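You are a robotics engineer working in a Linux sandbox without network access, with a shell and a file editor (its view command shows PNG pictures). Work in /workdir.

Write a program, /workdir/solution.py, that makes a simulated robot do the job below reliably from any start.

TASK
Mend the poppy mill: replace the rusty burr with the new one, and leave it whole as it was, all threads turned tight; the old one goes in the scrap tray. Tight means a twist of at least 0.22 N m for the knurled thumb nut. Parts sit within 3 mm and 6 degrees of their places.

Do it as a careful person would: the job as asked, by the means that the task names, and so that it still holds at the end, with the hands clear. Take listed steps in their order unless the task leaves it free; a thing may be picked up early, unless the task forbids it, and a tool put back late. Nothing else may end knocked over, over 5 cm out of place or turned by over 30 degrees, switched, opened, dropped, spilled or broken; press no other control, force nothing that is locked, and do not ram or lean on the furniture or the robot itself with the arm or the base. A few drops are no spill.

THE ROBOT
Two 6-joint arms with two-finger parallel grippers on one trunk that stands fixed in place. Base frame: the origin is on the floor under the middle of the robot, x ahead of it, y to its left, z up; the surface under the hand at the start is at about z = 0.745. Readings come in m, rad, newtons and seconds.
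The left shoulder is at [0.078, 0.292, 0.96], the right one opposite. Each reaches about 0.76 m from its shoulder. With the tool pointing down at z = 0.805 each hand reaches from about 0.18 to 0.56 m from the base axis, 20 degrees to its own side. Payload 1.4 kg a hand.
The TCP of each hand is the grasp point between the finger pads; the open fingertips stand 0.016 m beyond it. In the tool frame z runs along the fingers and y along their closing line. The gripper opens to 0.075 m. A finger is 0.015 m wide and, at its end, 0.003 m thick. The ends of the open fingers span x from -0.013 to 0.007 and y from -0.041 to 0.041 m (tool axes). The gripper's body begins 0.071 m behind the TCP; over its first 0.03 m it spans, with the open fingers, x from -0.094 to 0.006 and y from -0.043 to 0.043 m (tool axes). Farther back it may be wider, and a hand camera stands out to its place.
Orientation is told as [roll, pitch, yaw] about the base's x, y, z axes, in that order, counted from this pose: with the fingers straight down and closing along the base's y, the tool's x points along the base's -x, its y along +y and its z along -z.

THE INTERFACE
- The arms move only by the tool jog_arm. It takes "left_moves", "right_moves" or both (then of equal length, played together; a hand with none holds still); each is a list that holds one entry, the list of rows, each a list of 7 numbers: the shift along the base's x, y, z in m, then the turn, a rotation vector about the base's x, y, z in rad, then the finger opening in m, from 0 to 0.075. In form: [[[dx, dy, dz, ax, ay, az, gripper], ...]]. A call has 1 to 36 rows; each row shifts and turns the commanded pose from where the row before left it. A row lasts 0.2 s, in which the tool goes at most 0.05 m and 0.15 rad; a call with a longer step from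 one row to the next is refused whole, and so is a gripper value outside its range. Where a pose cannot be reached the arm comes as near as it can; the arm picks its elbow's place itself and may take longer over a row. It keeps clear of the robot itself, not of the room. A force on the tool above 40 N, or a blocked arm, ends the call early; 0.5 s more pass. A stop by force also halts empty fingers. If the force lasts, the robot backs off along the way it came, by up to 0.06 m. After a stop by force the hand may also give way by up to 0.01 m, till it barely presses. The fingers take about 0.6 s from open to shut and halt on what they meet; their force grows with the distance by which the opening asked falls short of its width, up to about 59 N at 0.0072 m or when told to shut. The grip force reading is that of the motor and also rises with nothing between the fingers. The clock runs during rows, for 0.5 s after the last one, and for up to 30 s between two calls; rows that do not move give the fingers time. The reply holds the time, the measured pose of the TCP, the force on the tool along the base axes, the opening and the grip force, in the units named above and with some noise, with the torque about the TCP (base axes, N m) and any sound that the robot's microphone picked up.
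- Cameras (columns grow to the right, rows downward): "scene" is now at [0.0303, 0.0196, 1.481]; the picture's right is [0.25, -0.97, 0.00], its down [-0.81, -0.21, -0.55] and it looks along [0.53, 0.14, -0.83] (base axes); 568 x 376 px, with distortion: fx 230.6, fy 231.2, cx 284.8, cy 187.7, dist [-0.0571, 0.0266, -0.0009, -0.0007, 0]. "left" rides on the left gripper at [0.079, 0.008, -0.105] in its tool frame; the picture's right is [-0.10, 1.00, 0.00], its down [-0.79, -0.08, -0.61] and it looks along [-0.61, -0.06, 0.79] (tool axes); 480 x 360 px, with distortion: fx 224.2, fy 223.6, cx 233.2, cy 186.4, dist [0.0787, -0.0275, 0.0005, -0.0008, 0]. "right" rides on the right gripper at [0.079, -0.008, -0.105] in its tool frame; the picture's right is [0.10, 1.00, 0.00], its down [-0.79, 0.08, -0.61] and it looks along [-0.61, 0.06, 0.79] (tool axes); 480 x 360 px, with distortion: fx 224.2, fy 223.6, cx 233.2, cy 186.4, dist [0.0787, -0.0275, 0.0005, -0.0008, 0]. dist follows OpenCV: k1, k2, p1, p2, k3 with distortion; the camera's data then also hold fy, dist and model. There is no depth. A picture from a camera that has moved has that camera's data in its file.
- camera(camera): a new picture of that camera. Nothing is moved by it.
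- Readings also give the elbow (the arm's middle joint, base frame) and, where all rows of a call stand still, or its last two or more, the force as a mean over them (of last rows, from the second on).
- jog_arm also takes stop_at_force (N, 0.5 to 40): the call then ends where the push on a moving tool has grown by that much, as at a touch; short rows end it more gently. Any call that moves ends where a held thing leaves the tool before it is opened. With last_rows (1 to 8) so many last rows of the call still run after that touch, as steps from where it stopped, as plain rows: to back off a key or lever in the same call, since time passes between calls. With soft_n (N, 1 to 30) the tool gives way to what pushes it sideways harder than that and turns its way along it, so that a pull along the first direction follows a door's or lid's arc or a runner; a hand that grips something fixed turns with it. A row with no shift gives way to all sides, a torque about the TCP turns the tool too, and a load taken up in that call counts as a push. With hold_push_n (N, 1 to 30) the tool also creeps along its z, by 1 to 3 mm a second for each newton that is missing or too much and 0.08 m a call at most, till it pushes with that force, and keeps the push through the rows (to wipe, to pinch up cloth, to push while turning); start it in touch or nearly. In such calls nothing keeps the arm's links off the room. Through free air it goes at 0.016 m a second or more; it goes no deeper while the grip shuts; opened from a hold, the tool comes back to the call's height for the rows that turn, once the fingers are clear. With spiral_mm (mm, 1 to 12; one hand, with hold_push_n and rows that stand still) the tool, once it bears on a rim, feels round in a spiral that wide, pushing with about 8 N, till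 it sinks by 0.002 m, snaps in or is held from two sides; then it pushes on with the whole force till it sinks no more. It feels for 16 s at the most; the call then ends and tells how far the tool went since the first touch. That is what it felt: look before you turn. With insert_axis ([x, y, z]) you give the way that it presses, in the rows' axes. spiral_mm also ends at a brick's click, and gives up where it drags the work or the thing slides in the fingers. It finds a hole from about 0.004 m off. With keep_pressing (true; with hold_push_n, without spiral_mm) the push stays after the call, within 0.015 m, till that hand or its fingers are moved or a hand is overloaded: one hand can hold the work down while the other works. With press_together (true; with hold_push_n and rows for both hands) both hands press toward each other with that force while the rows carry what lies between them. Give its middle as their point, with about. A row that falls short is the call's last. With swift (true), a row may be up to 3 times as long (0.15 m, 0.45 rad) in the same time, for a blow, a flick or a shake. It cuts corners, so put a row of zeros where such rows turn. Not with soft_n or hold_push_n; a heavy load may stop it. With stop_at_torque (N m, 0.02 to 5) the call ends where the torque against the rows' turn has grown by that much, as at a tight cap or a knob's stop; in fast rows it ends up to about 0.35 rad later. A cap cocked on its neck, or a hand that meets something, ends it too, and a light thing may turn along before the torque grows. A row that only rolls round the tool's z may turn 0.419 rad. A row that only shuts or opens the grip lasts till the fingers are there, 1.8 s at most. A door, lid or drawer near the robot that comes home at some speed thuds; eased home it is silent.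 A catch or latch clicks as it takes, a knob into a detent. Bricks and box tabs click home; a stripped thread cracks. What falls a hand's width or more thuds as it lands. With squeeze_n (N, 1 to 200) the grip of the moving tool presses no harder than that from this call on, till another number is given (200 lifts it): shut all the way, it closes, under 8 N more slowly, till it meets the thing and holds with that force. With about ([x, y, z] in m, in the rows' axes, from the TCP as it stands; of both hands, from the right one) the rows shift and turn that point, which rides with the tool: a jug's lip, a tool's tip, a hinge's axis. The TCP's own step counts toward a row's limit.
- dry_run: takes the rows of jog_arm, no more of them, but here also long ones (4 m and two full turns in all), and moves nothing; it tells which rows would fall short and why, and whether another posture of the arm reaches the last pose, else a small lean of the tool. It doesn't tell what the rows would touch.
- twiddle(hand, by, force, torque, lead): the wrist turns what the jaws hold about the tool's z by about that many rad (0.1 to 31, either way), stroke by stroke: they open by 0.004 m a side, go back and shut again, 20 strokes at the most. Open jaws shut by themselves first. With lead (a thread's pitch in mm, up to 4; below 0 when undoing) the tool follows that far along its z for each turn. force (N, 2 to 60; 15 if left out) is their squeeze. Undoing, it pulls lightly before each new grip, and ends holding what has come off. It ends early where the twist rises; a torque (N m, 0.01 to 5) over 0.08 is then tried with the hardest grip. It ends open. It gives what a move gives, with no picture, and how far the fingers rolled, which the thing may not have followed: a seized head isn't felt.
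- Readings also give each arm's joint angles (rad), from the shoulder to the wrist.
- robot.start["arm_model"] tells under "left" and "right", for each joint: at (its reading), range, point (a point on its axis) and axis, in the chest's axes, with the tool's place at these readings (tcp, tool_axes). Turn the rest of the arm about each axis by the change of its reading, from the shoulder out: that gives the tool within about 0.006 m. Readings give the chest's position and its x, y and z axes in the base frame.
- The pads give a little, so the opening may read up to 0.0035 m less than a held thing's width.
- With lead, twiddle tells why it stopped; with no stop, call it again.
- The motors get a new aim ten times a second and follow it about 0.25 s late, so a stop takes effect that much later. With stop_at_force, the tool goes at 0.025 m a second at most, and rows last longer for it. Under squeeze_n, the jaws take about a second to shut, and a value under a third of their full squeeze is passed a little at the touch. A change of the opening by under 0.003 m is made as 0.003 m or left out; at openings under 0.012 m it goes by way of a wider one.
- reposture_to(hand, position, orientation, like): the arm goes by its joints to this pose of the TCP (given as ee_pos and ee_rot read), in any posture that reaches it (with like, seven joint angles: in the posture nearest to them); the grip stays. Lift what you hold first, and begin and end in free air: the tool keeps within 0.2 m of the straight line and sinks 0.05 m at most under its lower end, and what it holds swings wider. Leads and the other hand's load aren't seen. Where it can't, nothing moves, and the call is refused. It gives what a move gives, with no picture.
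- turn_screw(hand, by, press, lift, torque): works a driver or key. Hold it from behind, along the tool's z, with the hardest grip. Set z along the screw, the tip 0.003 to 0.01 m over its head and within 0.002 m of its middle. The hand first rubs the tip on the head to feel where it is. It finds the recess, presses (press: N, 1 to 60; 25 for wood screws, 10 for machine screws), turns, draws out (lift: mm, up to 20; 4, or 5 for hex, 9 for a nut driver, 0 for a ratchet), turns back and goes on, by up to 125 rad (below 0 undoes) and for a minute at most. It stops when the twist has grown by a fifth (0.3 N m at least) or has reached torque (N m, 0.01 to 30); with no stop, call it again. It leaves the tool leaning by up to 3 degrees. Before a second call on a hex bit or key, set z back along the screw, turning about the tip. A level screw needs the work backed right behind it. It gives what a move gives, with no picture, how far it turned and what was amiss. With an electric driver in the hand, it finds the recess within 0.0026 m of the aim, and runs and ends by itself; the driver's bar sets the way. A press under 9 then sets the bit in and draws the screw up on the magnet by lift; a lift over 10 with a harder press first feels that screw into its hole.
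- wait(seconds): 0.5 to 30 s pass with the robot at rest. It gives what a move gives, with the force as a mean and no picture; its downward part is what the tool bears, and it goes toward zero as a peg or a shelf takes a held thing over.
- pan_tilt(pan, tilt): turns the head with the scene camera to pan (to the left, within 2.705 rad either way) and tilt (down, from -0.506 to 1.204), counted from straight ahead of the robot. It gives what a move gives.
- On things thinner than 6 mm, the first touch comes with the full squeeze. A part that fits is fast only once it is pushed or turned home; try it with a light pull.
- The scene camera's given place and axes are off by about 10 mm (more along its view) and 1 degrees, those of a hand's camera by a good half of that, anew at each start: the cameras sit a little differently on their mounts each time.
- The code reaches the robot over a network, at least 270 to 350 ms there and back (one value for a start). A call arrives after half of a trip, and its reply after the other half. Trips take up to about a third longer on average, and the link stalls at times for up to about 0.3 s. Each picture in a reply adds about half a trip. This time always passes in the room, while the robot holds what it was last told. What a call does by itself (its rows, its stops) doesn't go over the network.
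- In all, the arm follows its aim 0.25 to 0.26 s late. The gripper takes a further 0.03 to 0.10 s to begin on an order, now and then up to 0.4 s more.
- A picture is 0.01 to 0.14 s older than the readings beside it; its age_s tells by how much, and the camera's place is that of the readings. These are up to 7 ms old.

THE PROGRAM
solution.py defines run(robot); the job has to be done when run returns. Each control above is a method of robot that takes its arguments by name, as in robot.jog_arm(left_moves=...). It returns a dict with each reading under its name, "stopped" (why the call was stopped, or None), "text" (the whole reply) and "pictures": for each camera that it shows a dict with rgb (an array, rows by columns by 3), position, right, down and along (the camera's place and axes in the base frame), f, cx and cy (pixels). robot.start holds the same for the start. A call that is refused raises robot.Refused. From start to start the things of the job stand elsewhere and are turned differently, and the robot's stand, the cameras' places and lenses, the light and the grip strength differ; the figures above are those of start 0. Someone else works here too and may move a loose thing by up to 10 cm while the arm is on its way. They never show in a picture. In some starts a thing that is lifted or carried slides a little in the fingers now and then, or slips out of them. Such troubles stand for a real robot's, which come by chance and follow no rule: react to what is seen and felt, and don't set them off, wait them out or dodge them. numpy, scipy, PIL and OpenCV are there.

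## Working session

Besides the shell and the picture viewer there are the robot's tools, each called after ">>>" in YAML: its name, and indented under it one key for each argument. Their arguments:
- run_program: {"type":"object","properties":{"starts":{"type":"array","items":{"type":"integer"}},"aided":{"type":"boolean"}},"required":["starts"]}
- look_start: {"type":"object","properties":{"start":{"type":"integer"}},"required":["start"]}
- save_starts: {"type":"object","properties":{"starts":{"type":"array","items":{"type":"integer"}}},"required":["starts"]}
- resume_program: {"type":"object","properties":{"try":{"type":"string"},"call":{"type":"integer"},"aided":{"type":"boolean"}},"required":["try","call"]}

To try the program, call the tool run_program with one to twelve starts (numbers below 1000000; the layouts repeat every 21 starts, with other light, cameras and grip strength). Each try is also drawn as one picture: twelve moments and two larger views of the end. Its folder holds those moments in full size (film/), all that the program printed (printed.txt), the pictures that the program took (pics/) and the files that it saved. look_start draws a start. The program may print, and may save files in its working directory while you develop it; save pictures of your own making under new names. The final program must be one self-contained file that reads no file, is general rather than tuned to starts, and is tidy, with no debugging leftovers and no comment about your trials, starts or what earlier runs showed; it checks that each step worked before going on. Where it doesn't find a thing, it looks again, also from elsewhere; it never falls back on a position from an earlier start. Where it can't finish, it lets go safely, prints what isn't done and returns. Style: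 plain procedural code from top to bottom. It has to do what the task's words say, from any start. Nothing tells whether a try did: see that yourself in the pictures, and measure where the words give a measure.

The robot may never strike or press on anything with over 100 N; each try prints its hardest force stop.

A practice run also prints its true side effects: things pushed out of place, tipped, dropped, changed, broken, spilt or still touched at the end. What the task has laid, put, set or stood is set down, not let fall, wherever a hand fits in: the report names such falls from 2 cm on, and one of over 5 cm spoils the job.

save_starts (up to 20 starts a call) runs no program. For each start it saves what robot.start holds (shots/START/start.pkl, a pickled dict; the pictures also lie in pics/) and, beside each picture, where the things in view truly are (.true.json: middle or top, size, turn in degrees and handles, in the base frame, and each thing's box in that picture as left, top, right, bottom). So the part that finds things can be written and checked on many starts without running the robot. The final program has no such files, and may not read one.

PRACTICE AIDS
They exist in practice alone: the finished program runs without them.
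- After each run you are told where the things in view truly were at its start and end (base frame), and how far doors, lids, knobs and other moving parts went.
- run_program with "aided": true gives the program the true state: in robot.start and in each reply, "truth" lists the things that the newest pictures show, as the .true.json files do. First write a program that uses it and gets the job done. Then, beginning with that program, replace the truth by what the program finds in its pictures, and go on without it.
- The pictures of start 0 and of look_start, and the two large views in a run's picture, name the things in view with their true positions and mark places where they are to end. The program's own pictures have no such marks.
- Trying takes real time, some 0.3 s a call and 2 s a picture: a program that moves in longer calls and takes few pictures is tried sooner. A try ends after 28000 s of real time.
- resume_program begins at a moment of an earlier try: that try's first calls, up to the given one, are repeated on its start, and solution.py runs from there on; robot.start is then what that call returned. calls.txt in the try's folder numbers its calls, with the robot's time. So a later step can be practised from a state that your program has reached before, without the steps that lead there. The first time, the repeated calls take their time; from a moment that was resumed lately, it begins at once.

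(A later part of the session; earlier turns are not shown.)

```bash
cd /workdir; python - <<'E'
import re
s=open('src/b_vision.py').read()
a=s.index('def sweep('); b=s.index('def measure_yaw(')
s=s[:a]+'''def sweep(view, thing, reach):
    """Slide a thing's silhouette over the table, within a reach in x and y.
    Gives the best score, which is at most 1, with its place and axes."""
    pixel = norm(thing.p - view.p) / view.focus[0]
    gap = max(1.5, 0.14 * thing.bands[:, 2].max() / pixel)
    xs, ys = (np.linspace(-r, r, 2 * int(r / (0.7 * gap * pixel)) + 3) for r in np.ones(2) * reach)
    tone = cv2.GaussianBlur(view.logs @ thing.hue, (0, 0), gap / 3)
    best = -1.0, thing.p, thing.R
    for yaw in np.arange(0, 90, 90 if thing.power == 2 else 10) * DEG:
        edges = outline(view, thing, np.r_[0, 0, 0, yaw * UP])
        edges = select(edges, ~edges.inner & (edges.level < 2))
        for x in xs:
            shifts = np.c_[np.full(len(ys), x), ys, np.zeros(len(ys))]
            uv = pixels(view, edges.points + shifts[:, None])
            contrast = sample(tone, uv + gap * edges.normal) - sample(tone, uv - gap * edges.normal)
            shown = covered_by(view.mask, uv) == 0
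            score = (np.tanh(np.maximum(contrast, -0.3)) * shown).sum(1) / np.maximum(shown.sum(1), 0.55 * len(edges.uv))
            if score.max() > best[0]:
                best = score.max(), thing.p + shifts[score.argmax()], turn(yaw * UP) @ thing.R
    return best


'''+s[b:]
s=s.replace("""    p, score = sweep(clear, world.foot, 4 * np.sqrt(doubt[0, 0] + doubt[1, 1]) + 0.004)
    if score < 0.6:""","""    score, p, _ = sweep(clear, world.foot, 3 * np.sqrt(doubt[0, 0] + doubt[1, 1]) + 0.004)
    if score < 0.5:""")
s=s.replace("""    thing.p, score = sweep(clear, thing, reach)
    if score > 0.55:
        spread = np.array([2 * MM, 2 * MM, height_doubt, 0.7 * DEG, 0.7 * DEG, 0.1 * DEG])""","""    score, thing.p, thing.R = sweep(clear, thing, reach)
    if score > 0.5:
        spread = np.r_[[2 * MM + height_doubt] * 2, height_doubt, 0.7 * DEG, 0.7 * DEG, (0.1 if thing.power == 2 else 5) * DEG]""")
open('src/b_vision.py','w').write(s)
E
cat > src/c_plan.py <<'E'


# ---------------------------------------------------------------- choosing attitudes and spots

def obstacles(ignored):
    """Upright cylinders (x, y, radius, top) round all that stands on the table. Of the ignored
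    things only the crank's knob counts."""
    rows = [[*world.board[:2], 0.115, 0.012]] if world.foot not in ignored and world.new not in ignored else []
    for thing in world.things:
        if thing.place in ("table", "mill"):
            solids = cones(mill_shape() if thing is world.foot else thing)
            for middle, (r0, _, r1, top) in solids if thing not in ignored else solids[-1:] * bool(thing.extras):
                radius = max(r0, r1) * (1 if thing.power == 2 else 1.35)
                rows.append([*(thing.p + thing.R @ middle)[:2], radius, thing.p[2] + top])
    return np.array(rows).reshape(-1, 4)


def clearance(points, cylinders):
    beside = norm(points[:, None, :2] - cylinders[:, :2], axis=2) - cylinders[:, 2]
    return np.maximum(beside, points[:, 2:] - cylinders[:, 3]).min(initial=1.0)


def opening_for(part):
    return min(part.width + 0.022, WIDE_OPEN)


def attitudes(arm, part, place, choices, on_mill=False):
    """Those of the choices (yaw, lean) in which the hand can take a part at a place and lift it
    straight up without touching anything else, roomy ones first."""
    cylinders = obstacles([part, world.foot] + world.stack if on_mill else [part])
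    hand = np.r_[BODY, both_fingers(subdivide(np.r_[FINGER, FINGER_ROOT], 3)[0], opening_for(part))]
    p = place + part.grip * UP
    top = (AXLE_TOP + 0.009 if on_mill else 0.09) + part.grip
    cramped = []
    for yaw, lean in choices:
        R = attitude(yaw, lean)
        if abs(wrap(yaw - bearing(arm, p))) < 120 * DEG and clearance(p + hand @ R.T, cylinders) > 0.008:
            q, room = joints_for(arm, np.r_[p[:2], top], R)
            room = min(room, joints_for(arm, p, R, q)[1]) if room > 0.02 else room
            if room > 0.1:
                yield yaw, lean
            elif room > 0.02:
                cramped.append((-room, yaw, lean))
    for _, yaw, lean in sorted(cramped):
        yield yaw, lean


def first(options, what):
    for option in options:
        return option
    raise Trouble(f"there is no way to {what}")


def sideways(arm, p, leans):
    """Choices with the hand turned across the arm, where it reaches far although it leans back."""
    yaws = (95, 100, 104, 107, 110, 112, 114, 85, 70, -95, -104, -110, 50, -70, 25, -50, 0, -25)
    return [(bearing(arm, p) + yaw * DEG, lean) for lean in leans for yaw in yaws]


def ahead(arm, p, leans):
    yaws = (0, 15, -15, 30, -30, 50, -50, 70, -70, 90, -90)
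    return [(bearing(arm, p) + yaw * DEG, lean) for yaw in yaws for lean in leans]


def mill_attitude(part):
    """The hopper is held with the crank between the fingers. For all else the hand leans back, so
    that the axle passes in front of it and the camera looks down along the axle."""
    arm, place = world.left, world.foot.p + part.seat * UP
    choices = sideways(arm, place, np.array([-20, -26]) * DEG)
    if part is world.hopper:
        choices = [(yaw_of(part.R if part.place == "mill" else world.runner.R) + (side + skew) * DEG, lean * DEG)
                   for lean in (0, 8, -10, 15, -20, 22, 28) for skew in (0, 10, -10, 22, -22) for side in (0, 180)]
    return first(attitudes(arm, part, place, choices, True), f"reach the {part.name} on the mill")


def free_spots(part, near):
    """Places on the bare table in front of the mill with room for a part and the fingers, nearest first.
    The tall hopper stays out of the hand's way at the mill, and all stays off the spot for the right hand."""
    cylinders = obstacles([] if part.place == "hand" else [part])
    if part is not world.old and world.old.place == "mill":
        cylinders = np.r_[cylinders, [[*world.handover[:2], 0.11 if part.extras else 0.04, 1]]]
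    if part.extras:
        cylinders = np.r_[cylinders, [[*world.foot.p[:2], 0.15, 1]]]
    spots = np.mgrid[0.26:0.43:0.02, -0.16:0.51:0.02, 0:1].reshape(3, -1).T
    spots = spots[np.argsort(norm(spots - near, axis=1))]
    return [spot for spot in spots if clearance(spot[None] - UP, cylinders) > part.width / 2 + 0.04]


def gaze(arm, target, yaw, lean, height):
    """Bring the hand to where its camera sees a point just short of the finger tips, or as near
    to that as the arm reaches. The yaw is counted from the arm's own direction."""
    out = bearing(arm, target)
    R = attitude(out + yaw, lean)
    beside = np.array([0.018, 0.0, 0.0])
    ray = R @ (beside - arm.camera_p)
    p = target - R @ beside
    p = p + ray * (height - p[2]) / ray[2]
    for _ in range(40):
        if joints_for(arm, p, R)[1] > 0.05:
            return travel(arm, p, R)
        p = p - 0.01 * heading(out)
    raise Trouble(f"the {arm.name} hand finds no place to look from")


def rest(arm):
    travel(arm, np.array([0.24, 0.47 * arm.side, 0.22]), attitude(0.6 * arm.side, 0.1))
E
cat > src/d_steps.py <<'E'


# ---------------------------------------------------------------- finding things

def find_from_head(things):
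    for pan, tilt in ((0.1, 0.95), (0.45, 0.9), (-0.3, 0.9), (0.1, 0.75)):
        read(world.robot.pan_tilt(pan=pan, tilt=tilt))
        view = look_from_head()
        for thing in things:
            thing.p = np.array([0.45, 0.05, 0.006 if thing is world.new else 0.0])
            score, thing.p, thing.R = sweep(view, thing, (0.21, 0.48))
            if score > 0.55:
                things = [other for other in things if other is not thing]
        if not things:
            return
    raise Trouble("the " + " and the ".join(thing.name for thing in things) + " cannot be found")


def calibrate(arm, views):
    """Look at the mill from several sides (yaw, lean) to learn the arm's errors."""
    seen, mounted = 0, False
    for yaw, lean in views * 2:
        gaze(arm, world.foot.p + 0.05 * UP, yaw * DEG * arm.side, lean * DEG, 0.23 if seen < 2 else 0.195)
        mounted = mounted or calibrate_camera(arm)
        view = look(arm)
        if mounted and sight_mill(arm, view):
            seen += 1
            if world.crank_yaw is None and seen > 1:
                world.hopper.R = np.eye(3)
                if measure_yaw(view, world.hopper, np.pi):
                    world.crank_yaw = yaw_of(world.hopper.R)
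        if seen >= len(views) and world.crank_yaw is not None:
            return
    raise Trouble(f"the {arm.name} camera does not make out the mill")


def check_mill(arm):
    """A picture that shows the mill, taken from where the hand is if it can be."""
    view = look(arm)
    if arm.part:
        sight_held(arm, view)
    if not sight_mill(arm, view):
        raise Trouble("the mill is not seen where it stood")
    return view


def find_on_table(arm, thing, height_doubt):
    """Look for a thing from where the hand is, then from above and from other sides."""
    for yaw, lean, reach in ((None, None, 0.03), (0, 5, 0.14), (60, 0, 0.14), (-60, 0, 0.2)):
        if yaw is not None:
            gaze(arm, thing.p, yaw * DEG, lean * DEG, 0.16)
        view = look(arm)
        if sight_on_table(view, thing, reach, height_doubt):
            return view
    raise Trouble(f"the {thing.name} cannot be found")


# ---------------------------------------------------------------- taking and leaving parts

def grasp(arm, part):
    """Shut the fingers on a part, which settles between them. Tells whether they hold it."""
    set_fingers(arm, 0.0)
    if abs(arm.width - part.width) > 0.0045:
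        set_fingers(arm, opening_for(part))
        return False
    closing, axis = arm.R[:, 1], part.R[:, 2]
    R = turn(np.cross(closing, axis) * (closing @ axis)) @ part.R
    middle = arm.R.T @ (part.p + part.grip * axis - arm.p) * [1, 0, 1]
    arm.hold_R = arm.R.T @ R
    arm.hold_p = middle - part.grip * arm.hold_R[:, 2]
    arm.part, arm.checked_at, part.place, part.left_at = part, None, "hand", None
    set_joints(arm, arm.q)
    return True


def release(arm, place):
    part, arm.part, arm.checked_at = arm.part, None, None
    part.place, part.R = place, turn(yaw_of(part.R) * UP)
    set_fingers(arm, opening_for(part))


def held_pose(arm, place, yaw):
    """The hand's pose, at a given yaw, that has the held part upright at a place."""
    R = turn((yaw + yaw_of(arm.part.R) - yaw_of(arm.R)) * UP) @ arm.hold_R.T
    return place - R @ arm.hold_p, R


def held_lean(arm):
    axis = arm.hold_R[:, 2]
    return np.arctan2(-axis[0], -axis[2])


def set_down(arm, place, yaw):
    """Lower the held part until it bears on what is under it, let go, and see that it lies there."""
    part = arm.part
    travel(arm, *held_pose(arm, place + 0.012 * UP, yaw))
    height = place[2] - MM
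    for _ in range(6):
        go(arm, *held_pose(arm, np.r_[place[:2], height], yaw), step=0.008, push=2.5)
        if part.p[2] > height - 0.003:
            break
        height = part.p[2] - 0.003
    else:
        raise Trouble(f"the {part.name} finds nothing to rest on")
    part.left_at = arm, arm.q, arm.hold_p
    release(arm, "table")
    go(arm, arm.p + (part.bands[-1, 3] - part.grip + 0.03) * UP, arm.R)
    find_on_table(arm, part, MM)


def parking(arm, part, near):
    """Spots and yaws at which the held part can be set down."""
    for spot in free_spots(part, near):
        lean = held_lean(arm)
        choices = sideways(arm, spot, [lean])[:3] if lean < -12 * DEG else ahead(arm, spot, [lean])
        for yaw, _ in attitudes(arm, part, spot, choices):
            if not part.extras or norm(spot + 0.07 * heading(yaw + yaw_of(part.R) - yaw_of(arm.R)) - world.foot.p) > 0.2:
                yield spot, yaw


def recall_height(arm, part):
    """How high the table is under a part by the arm's model: known if this arm set it there.
    Gives the doubt in that height."""
    if not part.left_at or part.left_at[0] is not arm:
        return 0.005
    p, R, _ = true_pose(arm, part.left_at[1])
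    part.p = np.r_[part.p[:2], (p + R @ part.left_at[2])[2]]
    return MM


def pick_up(arm, part, choose):
    """Take a part from the table in an attitude that choose() gives for it as it lies.
    Tells whether there was such an attitude."""
    height_doubt = recall_height(arm, part)
    arm.opening = opening_for(part)
    for _ in range(5):
        choice = next(choose(), None)
        if choice is None:
            return False
        aimed_at, aimed_yaw, R = part.p, yaw_of(part.R), attitude(*choice)
        travel(arm, part.p + (part.bands[-1, 3] + 0.03) * UP, R)
        hover = arm.p
        view = find_on_table(arm, part, height_doubt)
        if part in (world.new, world.runner, world.hopper):
            R_known = part.R
            measure_yaw(view, part, np.pi if part.extras else np.pi / 2)
            if part.extras and abs(wrap(yaw_of(part.R) - aimed_yaw)) < 7 * DEG:
                part.R = R_known
        if norm(part.p - aimed_at) > 0.015 or norm(arm.p - hover) > 0.01 or abs(wrap(yaw_of(part.R) - aimed_yaw)) > 6 * DEG:
            continue
        go_exactly(arm, part.p + part.grip * UP, R, 0.0015, step=0.02)
        if grasp(arm, part):
            go(arm, arm.p + 0.015 * UP, arm.R, step=0.01, free=False)
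            return True
    raise Trouble(f"the {part.name} cannot be picked up")


# ---------------------------------------------------------------- taking the mill apart

def pull_off(part):
    """Lift the topmost part off the axle. Tells whether it came; if not, it is let go again."""
    arm = world.left
    R = attitude(*mill_attitude(part))
    arm.opening = opening_for(part)
    for _ in range(3):
        travel(arm, world.foot.p + min(part.p[2] + part.grip + 0.03, AXLE_TOP + 0.012 + part.grip) * UP, R)
        view = check_mill(arm)
        if part is world.runner:
            follow_pins(view)
        if part is world.old:
            world.old.R = world.runner.R
            measure_yaw(view, part, np.pi / 2)
            world.foot.R = part.R
        go_exactly(arm, part.p + part.grip * UP, R, MM, step=0.015)
        if grasp(arm, part):
            break
    else:
        raise Trouble(f"the {part.name} cannot be gripped")
    world.stack.pop()
    yaw, start = yaw_of(arm.R), part.p[2]
    go(arm, *held_pose(arm, world.foot.p + (start + 0.008) * UP, yaw), step=0.004, push=-12 if part is world.cap else -4)
    if part is world.nut and part.p[2] < start + 0.005:
        release(arm, "mill")
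        part.p = world.foot.p + start * UP
        world.stack.append(part)
        return False
    go(arm, *held_pose(arm, world.foot.p + (AXLE_TOP + 0.009) * UP, yaw), step=0.015, free=False)
    if part.p[2] < AXLE_TOP:
        raise Trouble(f"the {part.name} does not come off")
    check_mill(arm)
    return True


def follow_pins(view):
    """The runner's pins tell more exactly than the loose crank how the hopper was turned."""
    world.runner.R = turn(world.hopper_yaw * UP)
    if measure_yaw(view, world.runner, 20 * DEG):
        world.hopper.R = turn(wrap(yaw_of(world.runner.R) - world.hopper_yaw) * UP) @ world.hopper.R
        world.hopper_yaw = yaw_of(world.runner.R)


def park(part, near):
    arm = world.left
    set_down(arm, *first(parking(arm, part, near), f"park the {part.name}"))


def nut_strokes():
    """The yaws between which the hand can swing round the nut, and the lean that this takes."""
    arm, p = world.left, world.foot.p + 0.146 * UP
    out = bearing(arm, p)
    options = ((out - span * DEG, out + span * DEG, lean * DEG) for span in (105, 90, 75, 60, 45) for lean in (0, 8, 14, 20, 26)
               if all(joints_for(arm, p, attitude(out + share * span * DEG, lean * DEG))[1] > 0.04 for share in (0, 1, -1, 0.5, -0.5)))
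    return first(options, "turn the nut")


def swing(arm, yaw, lean, height, swing_step, **options):
    """Turn the hand about the axle."""
    out = bearing(arm, world.foot.p)
    path = [arm.q]
    for share in np.linspace(0, 1, 13)[1:]:
        between = (1 - share) * (out + wrap(yaw_of(arm.R) - out)) + share * yaw
        path.append(joints_for(arm, world.foot.p + height * UP, attitude(between, lean), path[-1])[0])
    return drive(arm, pace(arm, path, 0.06, swing_step), swift=True, **options)


def grip_nut(yaw, lean):
    """Swing the open hand to a yaw and shut it on the nut."""
    arm, nut = world.left, world.nut
    height = nut.p[2] + 0.0095
    set_fingers(arm, 0.062)
    swing(arm, yaw, lean, height, 0.42)
    if norm(world.foot.p + height * UP - arm.p) > 0.0025:
        go_exactly(arm, world.foot.p + height * UP, attitude(yaw, lean), 0.002)
    set_fingers(arm, 0.0)
    if abs(arm.width - nut.width) > 0.004:
        raise Trouble("the nut is not between the fingers")
    return height


def reach_nut(yaw, lean):
    arm = world.left
    arm.opening = 0.062
    travel(arm, world.nut.p + 0.03 * UP, attitude(yaw, lean))
    check_mill(arm)
    go(arm, world.nut.p + 0.0095 * UP, attitude(yaw, lean), step=0.015)


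def unscrew(turns):
    arm, nut = world.left, world.nut
    low, high, lean = nut_strokes()
    reach_nut(low, lean)
    stroke = (high - low) / (2 * np.pi)
    for _ in range(int(np.ceil(turns / stroke))):
        height = grip_nut(low, lean)
        swing(arm, high, lean, height + stroke * PITCH, 0.3, free=False)
        nut.p = np.r_[nut.p[:2], min(nut.p[2] + stroke * PITCH, nut.seat + FREE_TURNS * PITCH)]
    set_fingers(arm, opening_for(nut))


def take_apart():
    near = world.foot.p - 0.12 * heading(bearing(world.left, world.foot.p))
    for part in world.stack[::-1]:
        if part is world.nut:
            unscrew(FREE_TURNS + 0.3)
        if part is world.hopper:
            world.hopper_yaw = yaw_of(part.R)
        for _ in range(4):
            if pull_off(part):
                break
            unscrew(1.0)
        else:
            raise Trouble("the nut does not come off")
        if part is world.old:
            set_down(world.left, *first(handover_spots(), "hand over the rusty burr"))
        else:
            park(part, near)


# ---------------------------------------------------------------- the rusty burr

def tray_attitude():
    arm = world.right
    choices = ahead(arm, world.tray.p, np.array([24, 30, 36]) * DEG)
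    return first((choice for choice in choices
                  if joints_for(arm, world.tray.p + 0.07 * UP, attitude(*choice))[1] > 0.08), "reach the scrap tray")


def handover_spots():
    """Spots, with the left hand's yaw, where that hand can leave the rusty burr and the right one can take it."""
    lean = tray_attitude()[1]
    for spot in free_spots(world.old, world.handover):
        if any(attitudes(world.right, world.old, spot, ahead(world.right, spot, [lean]))):
            for yaw, _ in attitudes(world.left, world.old, spot, sideways(world.left, spot, [-20 * DEG])):
                yield spot, yaw


def scrap_rusty_burr():
    arm, burr, tray = world.right, world.old, world.tray
    rest(world.left)
    calibrate(arm, [(0, 20), (-30, 10), (30, 20)])
    gaze(arm, tray.p, 0, 20 * DEG, 0.14)
    find_on_table(arm, tray, 0.005)
    lean = tray_attitude()[1]
    if not pick_up(arm, burr, lambda: attitudes(arm, burr, burr.p, ahead(arm, burr.p, [lean]))):
        raise Trouble("the right hand cannot reach the rusty burr")
    sight_held(arm, look(arm))
    for _ in range(4):
        aimed_at, yaw = tray.p, tray_attitude()[0]
        travel(arm, *held_pose(arm, tray.p + 0.05 * UP, yaw))
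        find_on_table(arm, tray, 0.003)
        if norm(tray.p - aimed_at) < 0.015:
            break
    tray.place = "filled"
    set_down(arm, tray.p + 0.004 * UP, yaw)
    if norm((burr.p - tray.p)[:2]) > 0.035:
        raise Trouble("the rusty burr is not in the scrap tray")
    tray.place = "table"
    rest(arm)


# ---------------------------------------------------------------- building the mill up

def keyed_yaw(part):
    """The yaw that a part has to have on the mill, and the turn after which it looks the same."""
    if part is world.new:
        return yaw_of(world.foot.R), np.pi
    if part is world.runner:
        return world.crank_yaw, np.pi
    if part is world.hopper:
        return yaw_of(world.runner.R), 2 * np.pi
    return None


def fetch(part, yaw, lean):
    """Pick a part up so that it suits the mill with the hand in the given attitude. Where it
    cannot be taken like that as it lies, first lay it somewhere better."""
    arm, key = world.left, keyed_yaw(part)

    def suitable():
        choices = sideways(arm, part.p, [lean])
        if key:
            choices = [(yaw + yaw_of(part.R) - key[0] + extra + slack * DEG, lean)
                       for slack in (0, 5, -5) for extra in np.arange(0, 6, key[1])]
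        return attitudes(arm, part, part.p, choices if part.p[0] < 0.46 else [])

    def any_way():
        choices = ahead(arm, part.p, np.array([26, 32]) * DEG)
        if part.extras:
            choices = [(yaw_of(part.R) + side, tilt * DEG) for tilt in (0, 10, 20) for side in (0, np.pi)]
        return attitudes(arm, part, part.p, choices)

    def better_spots():
        for spot in free_spots(part, part.p):
            for next_yaw, _ in attitudes(arm, part, spot, sideways(arm, spot, [lean])[:2]):
                choices = ahead(arm, spot, [held_lean(arm)])
                if key:
                    lay = next_yaw - yaw + key[0] - yaw_of(part.R) + yaw_of(arm.R)
                    choices = [(lay + extra, held_lean(arm)) for extra in np.arange(0, 6, key[1])]
                for lay_yaw, _ in attitudes(arm, part, spot, choices):
                    yield spot, lay_yaw

    for _ in range(3):
        if pick_up(arm, part, suitable):
            return
        if not pick_up(arm, part, any_way):
            break
        view = look(arm)
        if sight_held(arm, view) and part is world.new:
            measure_held_yaw(view)
        set_down(arm, *first(better_spots(), f"lay the {part.name} within reach"))
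    raise Trouble(f"the {part.name} is out of reach")


def measure_held_yaw(view):
    arm = world.left
    if measure_yaw(view, arm.part, 15 * DEG):
        arm.hold_R = arm.R.T @ arm.part.R


def thread_on(part, yaw):
    """Get the held part over the tip of the axle: look at both, then feel round the best guess."""
    arm, foot = world.left, world.foot
    radius = part.bands[:, 2].max()
    offsets = [(radius + 0.014) * heading(yaw)] + [(radius + 0.025) * heading(yaw + side * np.pi / 2) for side in (1, -1)]
    poses = [held_pose(arm, foot.p + offset + (AXLE_TOP + 0.009) * UP, yaw) for offset in offsets + [np.zeros(3)]]
    travel(arm, *first((pose for pose in poses if joints_for(arm, *pose)[1] > 0.01), "reach the axle"))
    view = check_mill(arm)
    if part is world.new:
        measure_yaw(masked(view, [part, SimpleNamespace(**{**vars(mill_shape()), "bands": mill_shape().bands[-1:]})]), foot, 15 * DEG)
    if part in (world.new, world.runner):
        measure_held_yaw(view)
    go(arm, *held_pose(arm, foot.p + (AXLE_TOP + 0.008) * UP, yaw), step=0.02)
    tries = [np.zeros(3)] * 2 + list(circle(6) * 1.6 * MM) + list(circle(10) * 3 * MM)
    for number, offset in enumerate(tries):
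        go_exactly(arm, *held_pose(arm, foot.p + offset + (AXLE_TOP + 0.003) * UP, yaw), 0.5 * MM, step=0.01)
        if number == 0:
            check_mill(arm)
            nudge(arm, held_pose(arm, foot.p + (AXLE_TOP + 0.003) * UP, yaw)[0], 0.5 * MM)
        go(arm, arm.p - (part.p[2] - AXLE_TOP + 0.002) * UP, arm.R, step=0.004, push=4)
        if part is world.cap:
            drive(arm, [arm.q], push=14)
        if part.p[2] < AXLE_TOP - 0.005:
            return
        if number % 4 == 0:
            check_mill(arm)
        go(arm, arm.p + 0.005 * UP, arm.R, free=False)
    raise Trouble(f"the {part.name} does not go onto the axle")


def slide_home(part, seat):
    """Slide the held part down the axle. One with holes is turned to and fro till it drops onto its pins."""
    arm, key = world.left, keyed_yaw(part)
    yaw = yaw_of(arm.R)
    if key:
        yaw += wrap(key[0] - yaw_of(part.R), key[1])
    for extra in (0, 2.5, -2.5, 5, -5, 7.5, -7.5, 10, -10) if key else (0, 0, 0):
        if part.p[2] > seat + 0.012 or extra:
            go(arm, *held_pose(arm, world.foot.p + (seat + 0.011) * UP, yaw + extra * DEG), step=0.015, free=False)
        go(arm, *held_pose(arm, world.foot.p + seat * UP, yaw + extra * DEG), step=0.004, push=18 if part is world.cap else 4)
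        if part.p[2] < seat + 0.002:
            return
    raise Trouble(f"the {part.name} does not go home")


def put_on(part):
    arm = world.left
    seat = part.seat + (FREE_TURNS * PITCH if part is world.nut else 0)
    yaw, lean = mill_attitude(part)
    fetch(part, yaw, lean)
    thread_on(part, yaw)
    slide_home(part, seat)
    release(arm, "mill")
    part.p = world.foot.p + seat * UP
    world.stack.append(part)
    go(arm, world.foot.p + min(seat + part.grip + 0.03, AXLE_TOP + 0.012 + part.grip) * UP, arm.R, step=0.02)
    view = check_mill(arm)
    if part is world.runner:
        part.R = turn(world.crank_yaw * UP)
        measure_yaw(view, part, 20 * DEG)


def twist(arm):
    """The clockwise torque on what the hand holds, from how far the wrist falls short of its aim."""
    return STIFFNESS[5] * (arm.side * (arm.q + arm.bias - arm.command)[5] - arm.friction[5])


def screw_down():
    arm, nut = world.left, world.nut
    low, high, lean = nut_strokes()
    reach_nut(high, lean)
    turns = 0.0
    while turns < FREE_TURNS + 3:
        height, yaw, felt = grip_nut(high, lean), high, 0.0
        while yaw > low + 0.01:
            safe = 2 * np.pi * (FREE_TURNS - 0.9 - turns)
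            step = min(yaw - low, 0.25 if felt > 0.16 else max(safe, 0.8))
            yaw, turns = yaw - step, turns + step / (2 * np.pi)
            nut.p = np.r_[nut.p[:2], max(nut.p[2] - PITCH * step / (2 * np.pi), nut.seat)]
            swing(arm, yaw, lean, nut.p[2] + 0.0095, 0.3, free=False)
            if turns > FREE_TURNS - 1:
                send(arm, [arm.command])
            felt = twist(arm)
            if felt > TWIST and turns > FREE_TURNS - 1:
                nut.p = world.foot.p + nut.seat * UP
                set_fingers(arm, opening_for(nut))
                return
    raise Trouble("the nut does not get tight")


def build_up():
    for part in (world.new, world.runner, world.hopper, world.collar, world.nut, world.cap):
        put_on(part)
        if part is world.nut:
            screw_down()


# ---------------------------------------------------------------- the job

def set_up(robot):
    world.robot = robot
    world.left, world.right = make_arm(robot.start, "left", 1), make_arm(robot.start, "right", -1)
    make_things()
    read(robot.start)
    for arm in (world.left, world.right):
        arm.command = arm.q
        p, R, _ = forward(arm, arm.q)
        view = make_view(robot.start["pictures"][arm.name])
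        arm.camera_p, arm.camera_R = R.T @ (view.p - p) - GRIP_POINT, R.T @ view.R
        arm.stated_camera_R = arm.camera_R


def survey():
    rest(world.right)
    rest(world.left)
    find_from_head([world.foot, world.new, world.tray])
    world.foot.R = np.eye(3)
    move_mill(world.foot.p)
    world.board = world.new.p
    calibrate(world.left, [(0, 8), (-70, 0), (-20, 12), (45, 0), (100, -20)])
    world.handover = np.array([0.3, -0.08, 0.0])
    world.handover = first(handover_spots(), "hand over the rusty burr")[0]


def run(robot):
    set_up(robot)
    survey()
    take_apart()
    scrap_rusty_burr()
    build_up()
    rest(world.left)
E
cat > dev.py <<'E'
"""development harness: builds sol.py, records, replays and logs"""
import sys,os,pickle,importlib.util,traceback,time,glob
import numpy as np, cv2
from scipy.spatial.transform import Rotation as Rot
np.set_printoptions(precision=1,suppress=True,linewidth=220)
def source(): return ''.join(open(f).read() for f in sorted(glob.glob('/workdir/src/*.py')))
def load(text=None,path='/tmp/sol_%d.py'%os.getpid()):
    open(path,'w').write(text or source())
    spec=importlib.util.spec_from_file_location('sol',path); m=importlib.util.module_from_spec(spec); spec.loader.exec_module(m); return m
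class End(BaseException): pass
class Refused(Exception): pass
def records(folder):
    out=[]
    with open(folder+'/rec.pkl','rb') as f:
        while True:
            try: out.append(pickle.load(f))
            except Exception: return out
def pack(r):
    r=dict(r); r['pictures']={k:{**p,'rgb':cv2.imencode('.png',p['rgb'],[cv2.IMWRITE_PNG_COMPRESSION,1])[1]} for k,p in r.get('pictures',{}).items()}; return r
def unpack(r):
    r=dict(r); r['pictures']={k:{**p,'rgb':cv2.imdecode(p['rgb'],1)} for k,p in r.get('pictures',{}).items()}; return r
def total(kw,h):
    d=np.zeros(3); R=np.eye(3)
    for row in kw.get(h+'_moves',[[]])[0]: d=d+row[:3]; R=Rot.from_rotvec(row[3:6]).as_matrix()@R
    return d,R
class Robot:
    def __init__(s,live=None,old=None,upto=None,save=None):
        s.live=live; s.old=old or []; s.upto=len(s.old)-1 if upto is None else upto; s.n=0; s.f=open(save,'wb') if save else None
        s.Refused=live.Refused if live else Refused; s.truth={}; s.t=0; s.last=None; s.log=print
        s.start=unpack(s.old[0][2]) if old else live.start; s.put('start',{},s.start)
        s.owed={h:(np.zeros(3),np.eye(3)) for h in('left','right')}
    def put(s,k,kw,r):
        if s.f: pickle.dump((k,kw,pack(r)),s.f); s.f.flush()
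        s.t=r.get('time_s',s.t); s.reply=r
        if 'left_width' in r: s.last=r
        if r.get('pictures'):
            s.seen={t['name']:t for t in r.get('truth',[]) if 'centre' in t}; s.truth.update(s.seen)
    def __getattr__(s,k):
        def call(**kw):
            s.n+=1
            if s.old and s.n<=s.upto:
                k0,kw0,r=s.old[s.n]
                if k0!=k or any((h+'_moves' in kw)!=(h+'_moves' in kw0) for h in s.owed): raise End(f'replay diverges at {s.n}: {k0} vs {k}')
                r=unpack(r)
                for h,(d,R) in s.owed.items():
                    (d1,R1),(d0,R0)=total(kw,h),total(kw0,h)
                    s.owed[h]=(np.zeros(3),np.eye(3)) if r.get('stopped') and h+'_moves' in kw else (d+d1-d0,R1@R@R0.T)
                kw=kw0
            elif not s.live: s.n-=1; raise End('end of record')
            else:
                for h,(d,R) in s.owed.items():
                    if h+'_moves' in kw and (np.abs(d).max()>1e-7 or np.abs(R-np.eye(3)).max()>1e-7):
                        rows=[list(x) for x in kw[h+'_moves'][0]]; w=Rot.from_matrix(R).as_rotvec(); s.log('owed',d*1000,np.degrees(w))
                        n=int(max(np.linalg.norm(d)/.04,np.linalg.norm(w)/.14))+1
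                        kw[h+'_moves']=[[[*(d/n).tolist(),*(w/n).tolist(),rows[0][6]]]*n+rows[-(36-n):]]; s.owed[h]=(np.zeros(3),np.eye(3))
                r=getattr(s.live,k)(**kw)
            s.put(k,kw,r)
            x=' | '.join(l for l in r.get('text','').split('\n') if l and not l.startswith(('time_s','left_','right_','chest','head pan','left j','right j')))
            if k=='jog_arm' and (r['stopped'] or x): s.log('  !!',r['stopped'],x[:200])
            return r
        return call
def run(robot,resume=None,main=None,patch=None,stop=None):
    import hooks
    text=source(); open('sol.py','w').write(text); sol=load(text)
    old=records('/workdir/runs/'+resume[0]) if resume else None
    r=Robot(robot,old,resume[1] if resume else None,'rec.pkl'); f=open('log.txt','w')
    if patch: patch(sol,r)
    hooks.install(sol,r,f,stop=stop)
    t=time.time()
    try: (main or (lambda sol,r:sol.run(r)))(sol,r)
    except End as e: print('End',e)
    except Exception as e: traceback.print_exc(file=f); print('EXC',repr(e)[:200])
    f.flush(); print('calls',r.n,'t',r.t,'real',round(time.time()-t))
E
cat > hooks.py <<'E'
import numpy as np, cv2, os, inspect
from dev import End
TRUE={'rusty burr':'rusty burr','new burr':'new burr','runner':'dark runner','hopper':'brass hopper','collar':'thrust collar','nut':'knurled thumb nut','cap':'axle cap','mill':'poppy mill foot','scrap tray':'scrap tray'}
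HALF={'rusty burr':6,'new burr':6,'runner':10,'hopper':23.5,'collar':6,'nut':7,'cap':8,'mill':76,'scrap tray':11}
def install(sol,r,f,draw=None,stop=None,data=None):
    W=sol.world; depth=[0]
    def log(*a): print(f'{r.n:3d} {r.t:5.1f}','  '*depth[0],*a,file=f,flush=True)
    r.log=log; sol.log=log
    def name(x):
        if hasattr(x,'name'): return x.name
        if isinstance(x,np.ndarray) and x.shape==(3,): return str((x*1000).round())
        if isinstance(x,(float,np.floating)): return '%.3f'%x
        return str(x) if isinstance(x,(int,str)) else ''
    def vs(thing):
        if thing is None or thing.p is None or W.foot.p is None: return ''
        c=(thing.p+thing.R[:,2]*HALF[thing.name]/1000-W.foot.p)*1000; s=f'{thing.name} rel={c} yaw={np.degrees(sol.yaw_of(thing.R)):.1f} tilt={np.degrees(thing.R[:2,2])}'
        t=r.seen.get(TRUE[thing.name]); m=r.truth.get('poppy mill foot')
        if t and m and r.reply.get('pictures'): s+=f" ERR={c-(np.array(t['centre'])-np.r_[m['centre'][:2],.745])*1000} tyaw={t['yaw']} ttilt={t['tilt']}"
        return s
    def armst(a): return f'p={(a.p-(W.foot.p if W.foot.p is not None else 0))*1000} yaw={np.degrees(sol.yaw_of(a.R)):.0f} w={a.width*1000:.1f}'
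    def wrap(n,after=None,enter=False):
        if not hasattr(sol,n): return
        fn=getattr(sol,n)
        def g(*a,**k):
            if enter: log('>',n,*[name(x) for x in a]); depth[0]+=1
            if stop and stop==(n,*[name(x) for x in a][:len(stop)-1]): raise End('stop at %s'%(stop,))
            try: out=fn(*a,**k)
            except Exception as e:
                if enter: log('EXC',repr(e))
                raise
            finally: depth[0]-=enter
            if after: after(out,*a,**k)
            return out
        setattr(sol,n,g)
    last={}
    def on_refine(out,view,edges_at,doubt,change,windows): last.update(view=view,edges=edges_at(out[0]),out=out,doubt=doubt)
    def pic(tag,extra=None):
        if draw and 'view' in last:
            v,e=last['view'],last['edges']; im=v.rgb[:,:,::-1].copy(); im[v.mask>0]=im[v.mask>0]*.8+[40,0,0]
            im=cv2.resize(np.clip(im,0,255).astype(np.uint8),None,fx=3,fy=3,interpolation=cv2.INTER_CUBIC)
            uv=e.uv if extra is None else extra
            for u,w in uv:
                if abs(u)<2000 and abs(w)<2000: cv2.circle(im,(int((u+.5)*24-4),int((w+.5)*24-4)),8,(0,255,255) if extra is None else (255,0,255),-1,cv2.LINE_AA,3)
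            c=np.clip((np.percentile(uv,5,0)+np.percentile(uv,95,0))*1.5,0,[1440,1080]) if len(uv) else [720,540]; h=int(np.clip(np.ptp(uv,axis=0).max()*1.5+40,120,540)) if len(uv) else 540
            if im.shape[1]==1440:
                x0=int(np.clip(c[0]-h,0,1440-2*h)); y0=int(np.clip(c[1]-h,0,1080-2*h)); im=cv2.resize(cv2.rotate(im[y0:y0+2*h,x0:x0+2*h],cv2.ROTATE_180),(480,480),interpolation=cv2.INTER_AREA if h>240 else cv2.INTER_CUBIC)
            cv2.imwrite(f'{draw}/{r.n:03d}_{tag}.png',im)
    def res():
        if 'out' not in last: return ''
        c,d,s=last['out']; return f"share={s:.2f} n={len(last['edges'].uv)} d={c[:3]*1000}{np.degrees(c[3:])} sd={np.sqrt(np.diag(d))[3]*57.3:.2f}"
    def keep(kind,thing,view,arm=None):
        if data is not None and 'view' in last: data.append(dict(kind=kind,n=r.n,view=last['view'],thing=sol.SimpleNamespace(**vars(thing)),mill=W.foot.p,truth=dict(r.seen),arm=arm and sol.SimpleNamespace(**vars(arm)),out=last['out'],doubt=last['doubt']))
    def on_mill(out,arm,view):
        log('mill',out,res(),last.get('sweep',''),'|',vs(arm.part)); pic('mill')
        if out: keep('mill',sol.mill_shape(),view,arm)
        last.clear()
    def on_held(out,arm,view):
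        log('held',out,res(),'hold',arm.hold_p*1000,'lean %.1f'%np.degrees(sol.held_lean(arm))); pic('held')
        if out: keep('held',arm.part,view,arm)
        last.clear()
    def on_table(out,view,thing,*a):
        log('table',out,res(),last.get('sweep',''),vs(thing)); pic('table')
        if out: keep('table',thing,view)
        last.clear()
    def on_yaw(out,view,thing,span):
        log('yaw',out,vs(thing)); last.update(view=view,edges=None); pic('yaw_'+thing.name[:3],sol.pixels(view,thing.p+thing.marks[0]@thing.R.T)); last.clear()
    def on_sweep(out,view,thing,reach):
        last['sweep']='sweep=%.2f'%out[0]
        if view.mask.shape[1]!=480:
            t=r.truth.get(TRUE[thing.name]); log('head',thing.name,'%.2f'%out[0],out[1]*1000,t and (out[1][:2]-t['centre'][:2])*1000)
    def on_cam(out,arm): log('camera',out,res(),arm.camera_p*1000); pic('fingers'); last.clear()
    wrap('refine',on_refine); wrap('sweep',on_sweep); wrap('sight_mill',on_mill); wrap('sight_held',on_held); wrap('sight_on_table',on_table); wrap('measure_yaw',on_yaw); wrap('calibrate_camera',on_cam)
    def on_drive(out,arm,path,push=0,**k):
        p=sol.true_pose(arm,path[-1])[0]; log('drive',len(path),'push',push,armst(arm),'miss',(arm.p-p)*1000,'' if not arm.part else f'part={(arm.part.p-W.foot.p)*1000}')
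    wrap('drive',on_drive); wrap('nudge',lambda o,arm,p,*a,**k:log('nudge miss',(arm.p-p)*1000)); wrap('set_fingers',lambda o,arm,g:log('fingers',g,armst(arm)))
    wrap('twist',lambda o,arm:log('twist %.2f'%o,'Tz',r.last['left_ft_torque'][2]))
    for n in('survey','calibrate','pull_off','park','set_down','unscrew','scrap_rusty_burr','pick_up','put_on','fetch','thread_on','slide_home','screw_down','find_on_table','find_from_head','recover','finish','take_off','find_mill','find_lost'): wrap(n,enter=True)
E
cat > replay.py <<'E'
import sys,os,shutil,traceback,pickle,glob,dev,hooks
def replay(run,draw=None,out=None,data=None,own=False):
    folder=glob.glob(f'/workdir/runs/{run}*')[0]; sol=dev.load(open(folder+'/sol.py').read() if own else None); r=dev.Robot(None,dev.records(folder)); f=open(out or '/tmp/replay.txt','w')
    if draw: shutil.rmtree(draw,ignore_errors=True); os.makedirs(draw)
    hooks.install(sol,r,f,draw,data=data)
    try: sol.run(r)
    except dev.End as e: print(e,file=f)
    except Exception: traceback.print_exc(file=f)
    f.close(); return sol
if __name__=='__main__': replay(sys.argv[1],'/workdir/d',own=len(sys.argv)>2)
E
cat > solution.py <<'E'
import sys
sys.path.insert(0,'/workdir')
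import dev
def run(robot):
    dev.run(robot,stop=('pull_off',))
E
python -c "import dev; dev.load()"
```

```text
(no output)
```

>>> run_program:
  starts: [0,12]
  aided: true

```text
start 0: the program ran to its end; ended at 27 s after 15 calls; force stops 0; side effects: none; picture: runs/023_start0/film.png
truly, at the start (base frame, m): poppy mill foot middle [0.441, 0.165, 0.821], turned -83.0 degrees; new burr middle [0.528, 0.369, 0.757], turned -105.0 degrees; dark runner middle [0.441, 0.165, 0.809], turned -83.0 degrees; brass hopper middle [0.441, 0.165, 0.837], turned -83.0 degrees; mill crank middle [0.445, 0.131, 0.868], turned -83.0 degrees; thrust collar middle [0.441, 0.165, 0.867], turned -83.0 degrees; knurled thumb nut middle [0.441, 0.165, 0.88], turned -83.0 degrees; axle cap middle [0.441, 0.165, 0.896], turned -83.0 degrees; rusty burr middle [0.441, 0.165, 0.793], turned -83.0 degrees; scrap top [0.543, -0.088, 0.749], turned -113.0 degrees; serviette middle [0.544, -0.363, 0.766], its own corners [[0.512, -0.341, 0.746], [0.521, -0.447, 0.746], [0.634, -0.363, 0.757], [0.534, -0.266, 0.746]], 22% lying open; scrap tray middle [0.543, -0.088, 0.756], turned -113.0 degrees; spares board middle [0.528, 0.369, 0.75], turned -105.0 degrees
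truly, at the end (base frame, m): poppy mill foot middle [0.441, 0.165, 0.821], turned -83.0 degrees; new burr middle [0.528, 0.369, 0.757], turned -105.0 degrees; dark runner middle [0.441, 0.165, 0.809], turned -83.0 degrees; brass hopper middle [0.441, 0.165, 0.837], turned -83.0 degrees; mill crank middle [0.445, 0.131, 0.868], turned -83.0 degrees; knurled thumb nut middle [0.441, 0.165, 0.88], turned -83.0 degrees; axle cap middle [0.441, 0.165, 0.896], turned -83.0 degrees; rusty burr middle [0.441, 0.165, 0.793], turned -83.0 degrees; scrap top [0.543, -0.088, 0.749], turned -113.0 degrees; spares board middle [0.528, 0.369, 0.75], turned -105.0 degrees; scrap tray middle [0.543, -0.088, 0.756], turned -113.0 degrees; mill leaflet middle [0.756, 0.094, 0.878], turned -91.0 degrees; serviette middle [0.544, -0.363, 0.766], its own corners [[0.512, -0.341, 0.746], [0.521, -0.447, 0.746], [0.634, -0.363, 0.757], [0.534, -0.266, 0.746]], 22% lying open
End stop at ('pull_off',)
calls 15 t 26.4 real 38

start 12: the program ran to its end; ended at 29 s after 15 calls; force stops 0; side effects: none; picture: runs/023_start12/film.png
truly, at the start (base frame, m): poppy mill foot middle [0.44, -0.034, 0.821], turned -52.0 degrees; new burr middle [0.54, 0.156, 0.757], turned -119.0 degrees; dark runner middle [0.44, -0.034, 0.809], turned -52.0 degrees; brass hopper middle [0.44, -0.034, 0.837], turned -52.0 degrees; mill crank middle [0.461, -0.06, 0.868], turned -52.0 degrees; thrust collar middle [0.44, -0.034, 0.867], turned -52.0 degrees; knurled thumb nut middle [0.44, -0.034, 0.88], turned -52.0 degrees; axle cap middle [0.44, -0.034, 0.896], turned -52.0 degrees; rusty burr middle [0.44, -0.034, 0.793], turned -52.0 degrees; scrap top [0.558, -0.236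, 0.749], turned -73.0 degrees; scrap tray middle [0.558, -0.236, 0.756], turned -73.0 degrees; spares board middle [0.527, 0.182, 0.75], turned -99.0 degrees; serviette middle [0.544, -0.513, 0.766], its own corners [[0.512, -0.491, 0.746], [0.52, -0.598, 0.746], [0.634, -0.513, 0.757], [0.534, -0.416, 0.746]], 22% lying open
truly, at the end (base frame, m): poppy mill foot middle [0.44, -0.034, 0.821], turned -52.0 degrees; new burr middle [0.54, 0.156, 0.757], turned -119.0 degrees; dark runner middle [0.44, -0.034, 0.809], turned -52.0 degrees; brass hopper middle [0.44, -0.034, 0.837], turned -52.0 degrees; mill crank middle [0.461, -0.06, 0.868], turned -52.0 degrees; knurled thumb nut middle [0.44, -0.034, 0.88], turned -52.0 degrees; axle cap middle [0.44, -0.034, 0.896], turned -52.0 degrees; rusty burr middle [0.44, -0.034, 0.793], turned -52.0 degrees; scrap top [0.558, -0.236, 0.749], turned -73.0 degrees; spares board middle [0.527, 0.182, 0.75], turned -99.0 degrees; scrap tray middle [0.558, -0.236, 0.756], turned -73.0 degrees; serviette middle [0.544, -0.513, 0.766], its own corners [[0.512, -0.491, 0.746], [0.52, -0.598, 0.746], [0.634, -0.513, 0.757], [0.534, -0.416, 0.746]], 22% lying open; mill leaflet middle [0.782, 0.036, 0.878], turned -93.0 degrees
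End stop at ('pull_off',)
calls 15 t 27.9 real 41
```

```bash
cd /workdir; ls -l --time-style=full-iso runs/023_start*/{sol.py,log.txt} | cut -c30-; cat runs/023_start0/log.txt runs/023_start12/log.txt | cut -c1-190; time python replay.py 023_start12; python mont.py v/a.png 4 1 d/*.png
```

```text
3 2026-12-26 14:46:22.210373771 +0000 runs/023_start0/log.txt
8 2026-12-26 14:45:43.668672781 +0000 runs/023_start0/sol.py
3 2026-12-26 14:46:24.390373673 +0000 runs/023_start12/log.txt
8 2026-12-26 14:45:43.659457197 +0000 runs/023_start12/sol.py
  0   0.0  > survey
  1   2.9    drive 9 push 0 p=[ 239.5 -470.5  219.3] yaw=-35 w=75.0 miss [-0.5 -0.5 -0.7] 
  2   5.6    drive 8 push 0 p=[236.9 470.8 218.6] yaw=34 w=75.0 miss [-3.1  0.8 -1.4] 
  2   5.6    > find_from_head 
  4   7.0      head mill 0.71 [456.6 155.2   0. ] [15.6 -9.8]
  4   7.0      head new burr 0.89 [545.5 357.2   6. ] [ 17.5 -11.8]
  4   7.0      head scrap tray 0.81 [ 557.7 -104.7    0. ] [ 14.7 -16.7]
  4   7.0    > calibrate left 
  5  13.0      drive 8 push 0 p=[-100.1   45.6  228.5] yaw=-20 w=75.0 miss [ 0.3 -2.5 -1.5] 
  6  13.0      camera True share=0.91 n=90 d=[ 1.4 -5.2 -5.4][ 0.3 -0.1  0.3] sd=0.12 [  77.5   11.6 -109.5]
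  7  13.0      mill True share=0.84 n=136 d=[-7.5 13.1 -8.8][ 1.4 -0.4 -0.1] sd=0.11 sweep=0.78 | 
  8  17.2      drive 8 push 0 p=[  9.   82.6 230.7] yaw=-90 w=75.0 miss [-0.8 -0.6  0.7] 
  9  17.2      mill True share=0.89 n=132 d=[ 0.7  3.2 -4.3][ 0.7 -1.   0.7] sd=0.15 sweep=0.70 | 
  9  17.2      yaw True hopper rel=[ 0.   0.  91.5] yaw=-80.8 tilt=[0. 0.] ERR=[ 0.   0.  -0.5] tyaw=-83.0 ttilt=0
 10  20.3      drive 6 push 0 p=[-67.6  78.9 194.3] yaw=-40 w=75.0 miss [ 0.2 -0.7 -0.7] 
 11  20.3      mill True share=0.83 n=138 d=[ 1.9 -0.3  1.6][-0.2  0.1 -0.2] sd=0.11 sweep=0.78 | 
 12  23.4      drive 7 push 0 p=[-62.  -11.3 195.7] yaw=25 w=75.0 miss [-0.4  0.4  0.7] 
 13  23.4      mill True share=0.93 n=120 d=[-3.1  0.3 -0.5][0.1 0.1 0.4] sd=0.08 sweep=0.78 | 
 14  26.4      drive 7 push 0 p=[-16.4  -2.2 192.5] yaw=80 w=75.0 miss [-1.4  0.9 -2.5] 
 15  26.4      mill True share=0.89 n=150 d=[-1.2  2.7  0.1][0.3 0.1 0.1] sd=0.09 sweep=0.73 | 
 15  26.4  > pull_off cap
  0   0.0  > survey
  1   2.5    drive 7 push 0 p=[ 238.6 -469.2  220.7] yaw=-35 w=75.0 miss [-1.4  0.8  0.6] 
  2   5.9    drive 12 push 0 p=[238.  469.4 219.9] yaw=34 w=75.0 miss [-2.  -0.6 -0.2] 
  2   5.9    > find_from_head 
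  4   7.3      head mill 0.72 [436.9 -22.3   0. ] [-3.1 11.7]
  4   7.3      head new burr 0.92 [539.5 175.2   6. ] [-0.5 19.2]
  4   7.3      head scrap tray 0.82 [ 557.7 -232.7    0. ] [-0.3  3.3]
  4   7.3    > calibrate left 
  5  14.1      drive 12 push 0 p=[-81.9  80.7 230. ] yaw=-41 w=75.0 miss [-2.8 -1.7 -0. ] 
  6  14.1      camera True share=1.00 n=90 d=[  7.5   1.8 -11.2][ 0.6  0.3 -0.1] sd=0.12 [  73.     5.  -103.8]
  7  14.1      mill True share=0.81 n=142 d=[-14.   11.4 -25.4][2.9 5.4 0.7] sd=0.23 sweep=0.76 | 
  8  18.4      drive 8 push 0 p=[-80.1 167.4 228.3] yaw=-111 w=75.0 miss [-1.3  0.5 -1.7] 
  9  18.4      mill True share=0.94 n=86 d=[2.5 1.3 1.4][-0.   0.1  1.2] sd=0.19 sweep=0.81 | 
  9  18.4      yaw True hopper rel=[ 0.   0.  91.5] yaw=-51.3 tilt=[0. 0.] ERR=[ 0.   0.  -0.5] tyaw=-52.0 ttilt=0
 10  21.5      drive 6 push 0 p=[-43.3  90.4 193.2] yaw=-61 w=75.0 miss [-0.6 -0.9 -1.8] 
 11  21.5      mill True share=0.89 n=131 d=[ 1.2 -2.6  0.4][-0.1 -0.1  0.5] sd=0.14 sweep=0.78 | 
 12  24.8      drive 8 push 0 p=[-118.9   54.8  195. ] yaw=4 w=75.0 miss [ 1.   0.4 -0. ] 
 13  24.8      mill True share=0.93 n=102 d=[-0.8 -0.2 -0.1][-0.3  0.4 -0.1] sd=0.10 sweep=0.79 | 
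 14  27.9      drive 7 push 0 p=[-53.7  41.1 195.3] yaw=60 w=75.0 miss [-0.5  2.4  0.3] 
 15  27.9      mill True share=0.98 n=122 d=[3.5 1.4 0.6][-0.2 -0.5 -0.2] sd=0.08 sweep=0.80 | 
 15  27.9  > pull_off cap
real	0m7.528s
user	0m5.002s
sys	0m0.245s
```

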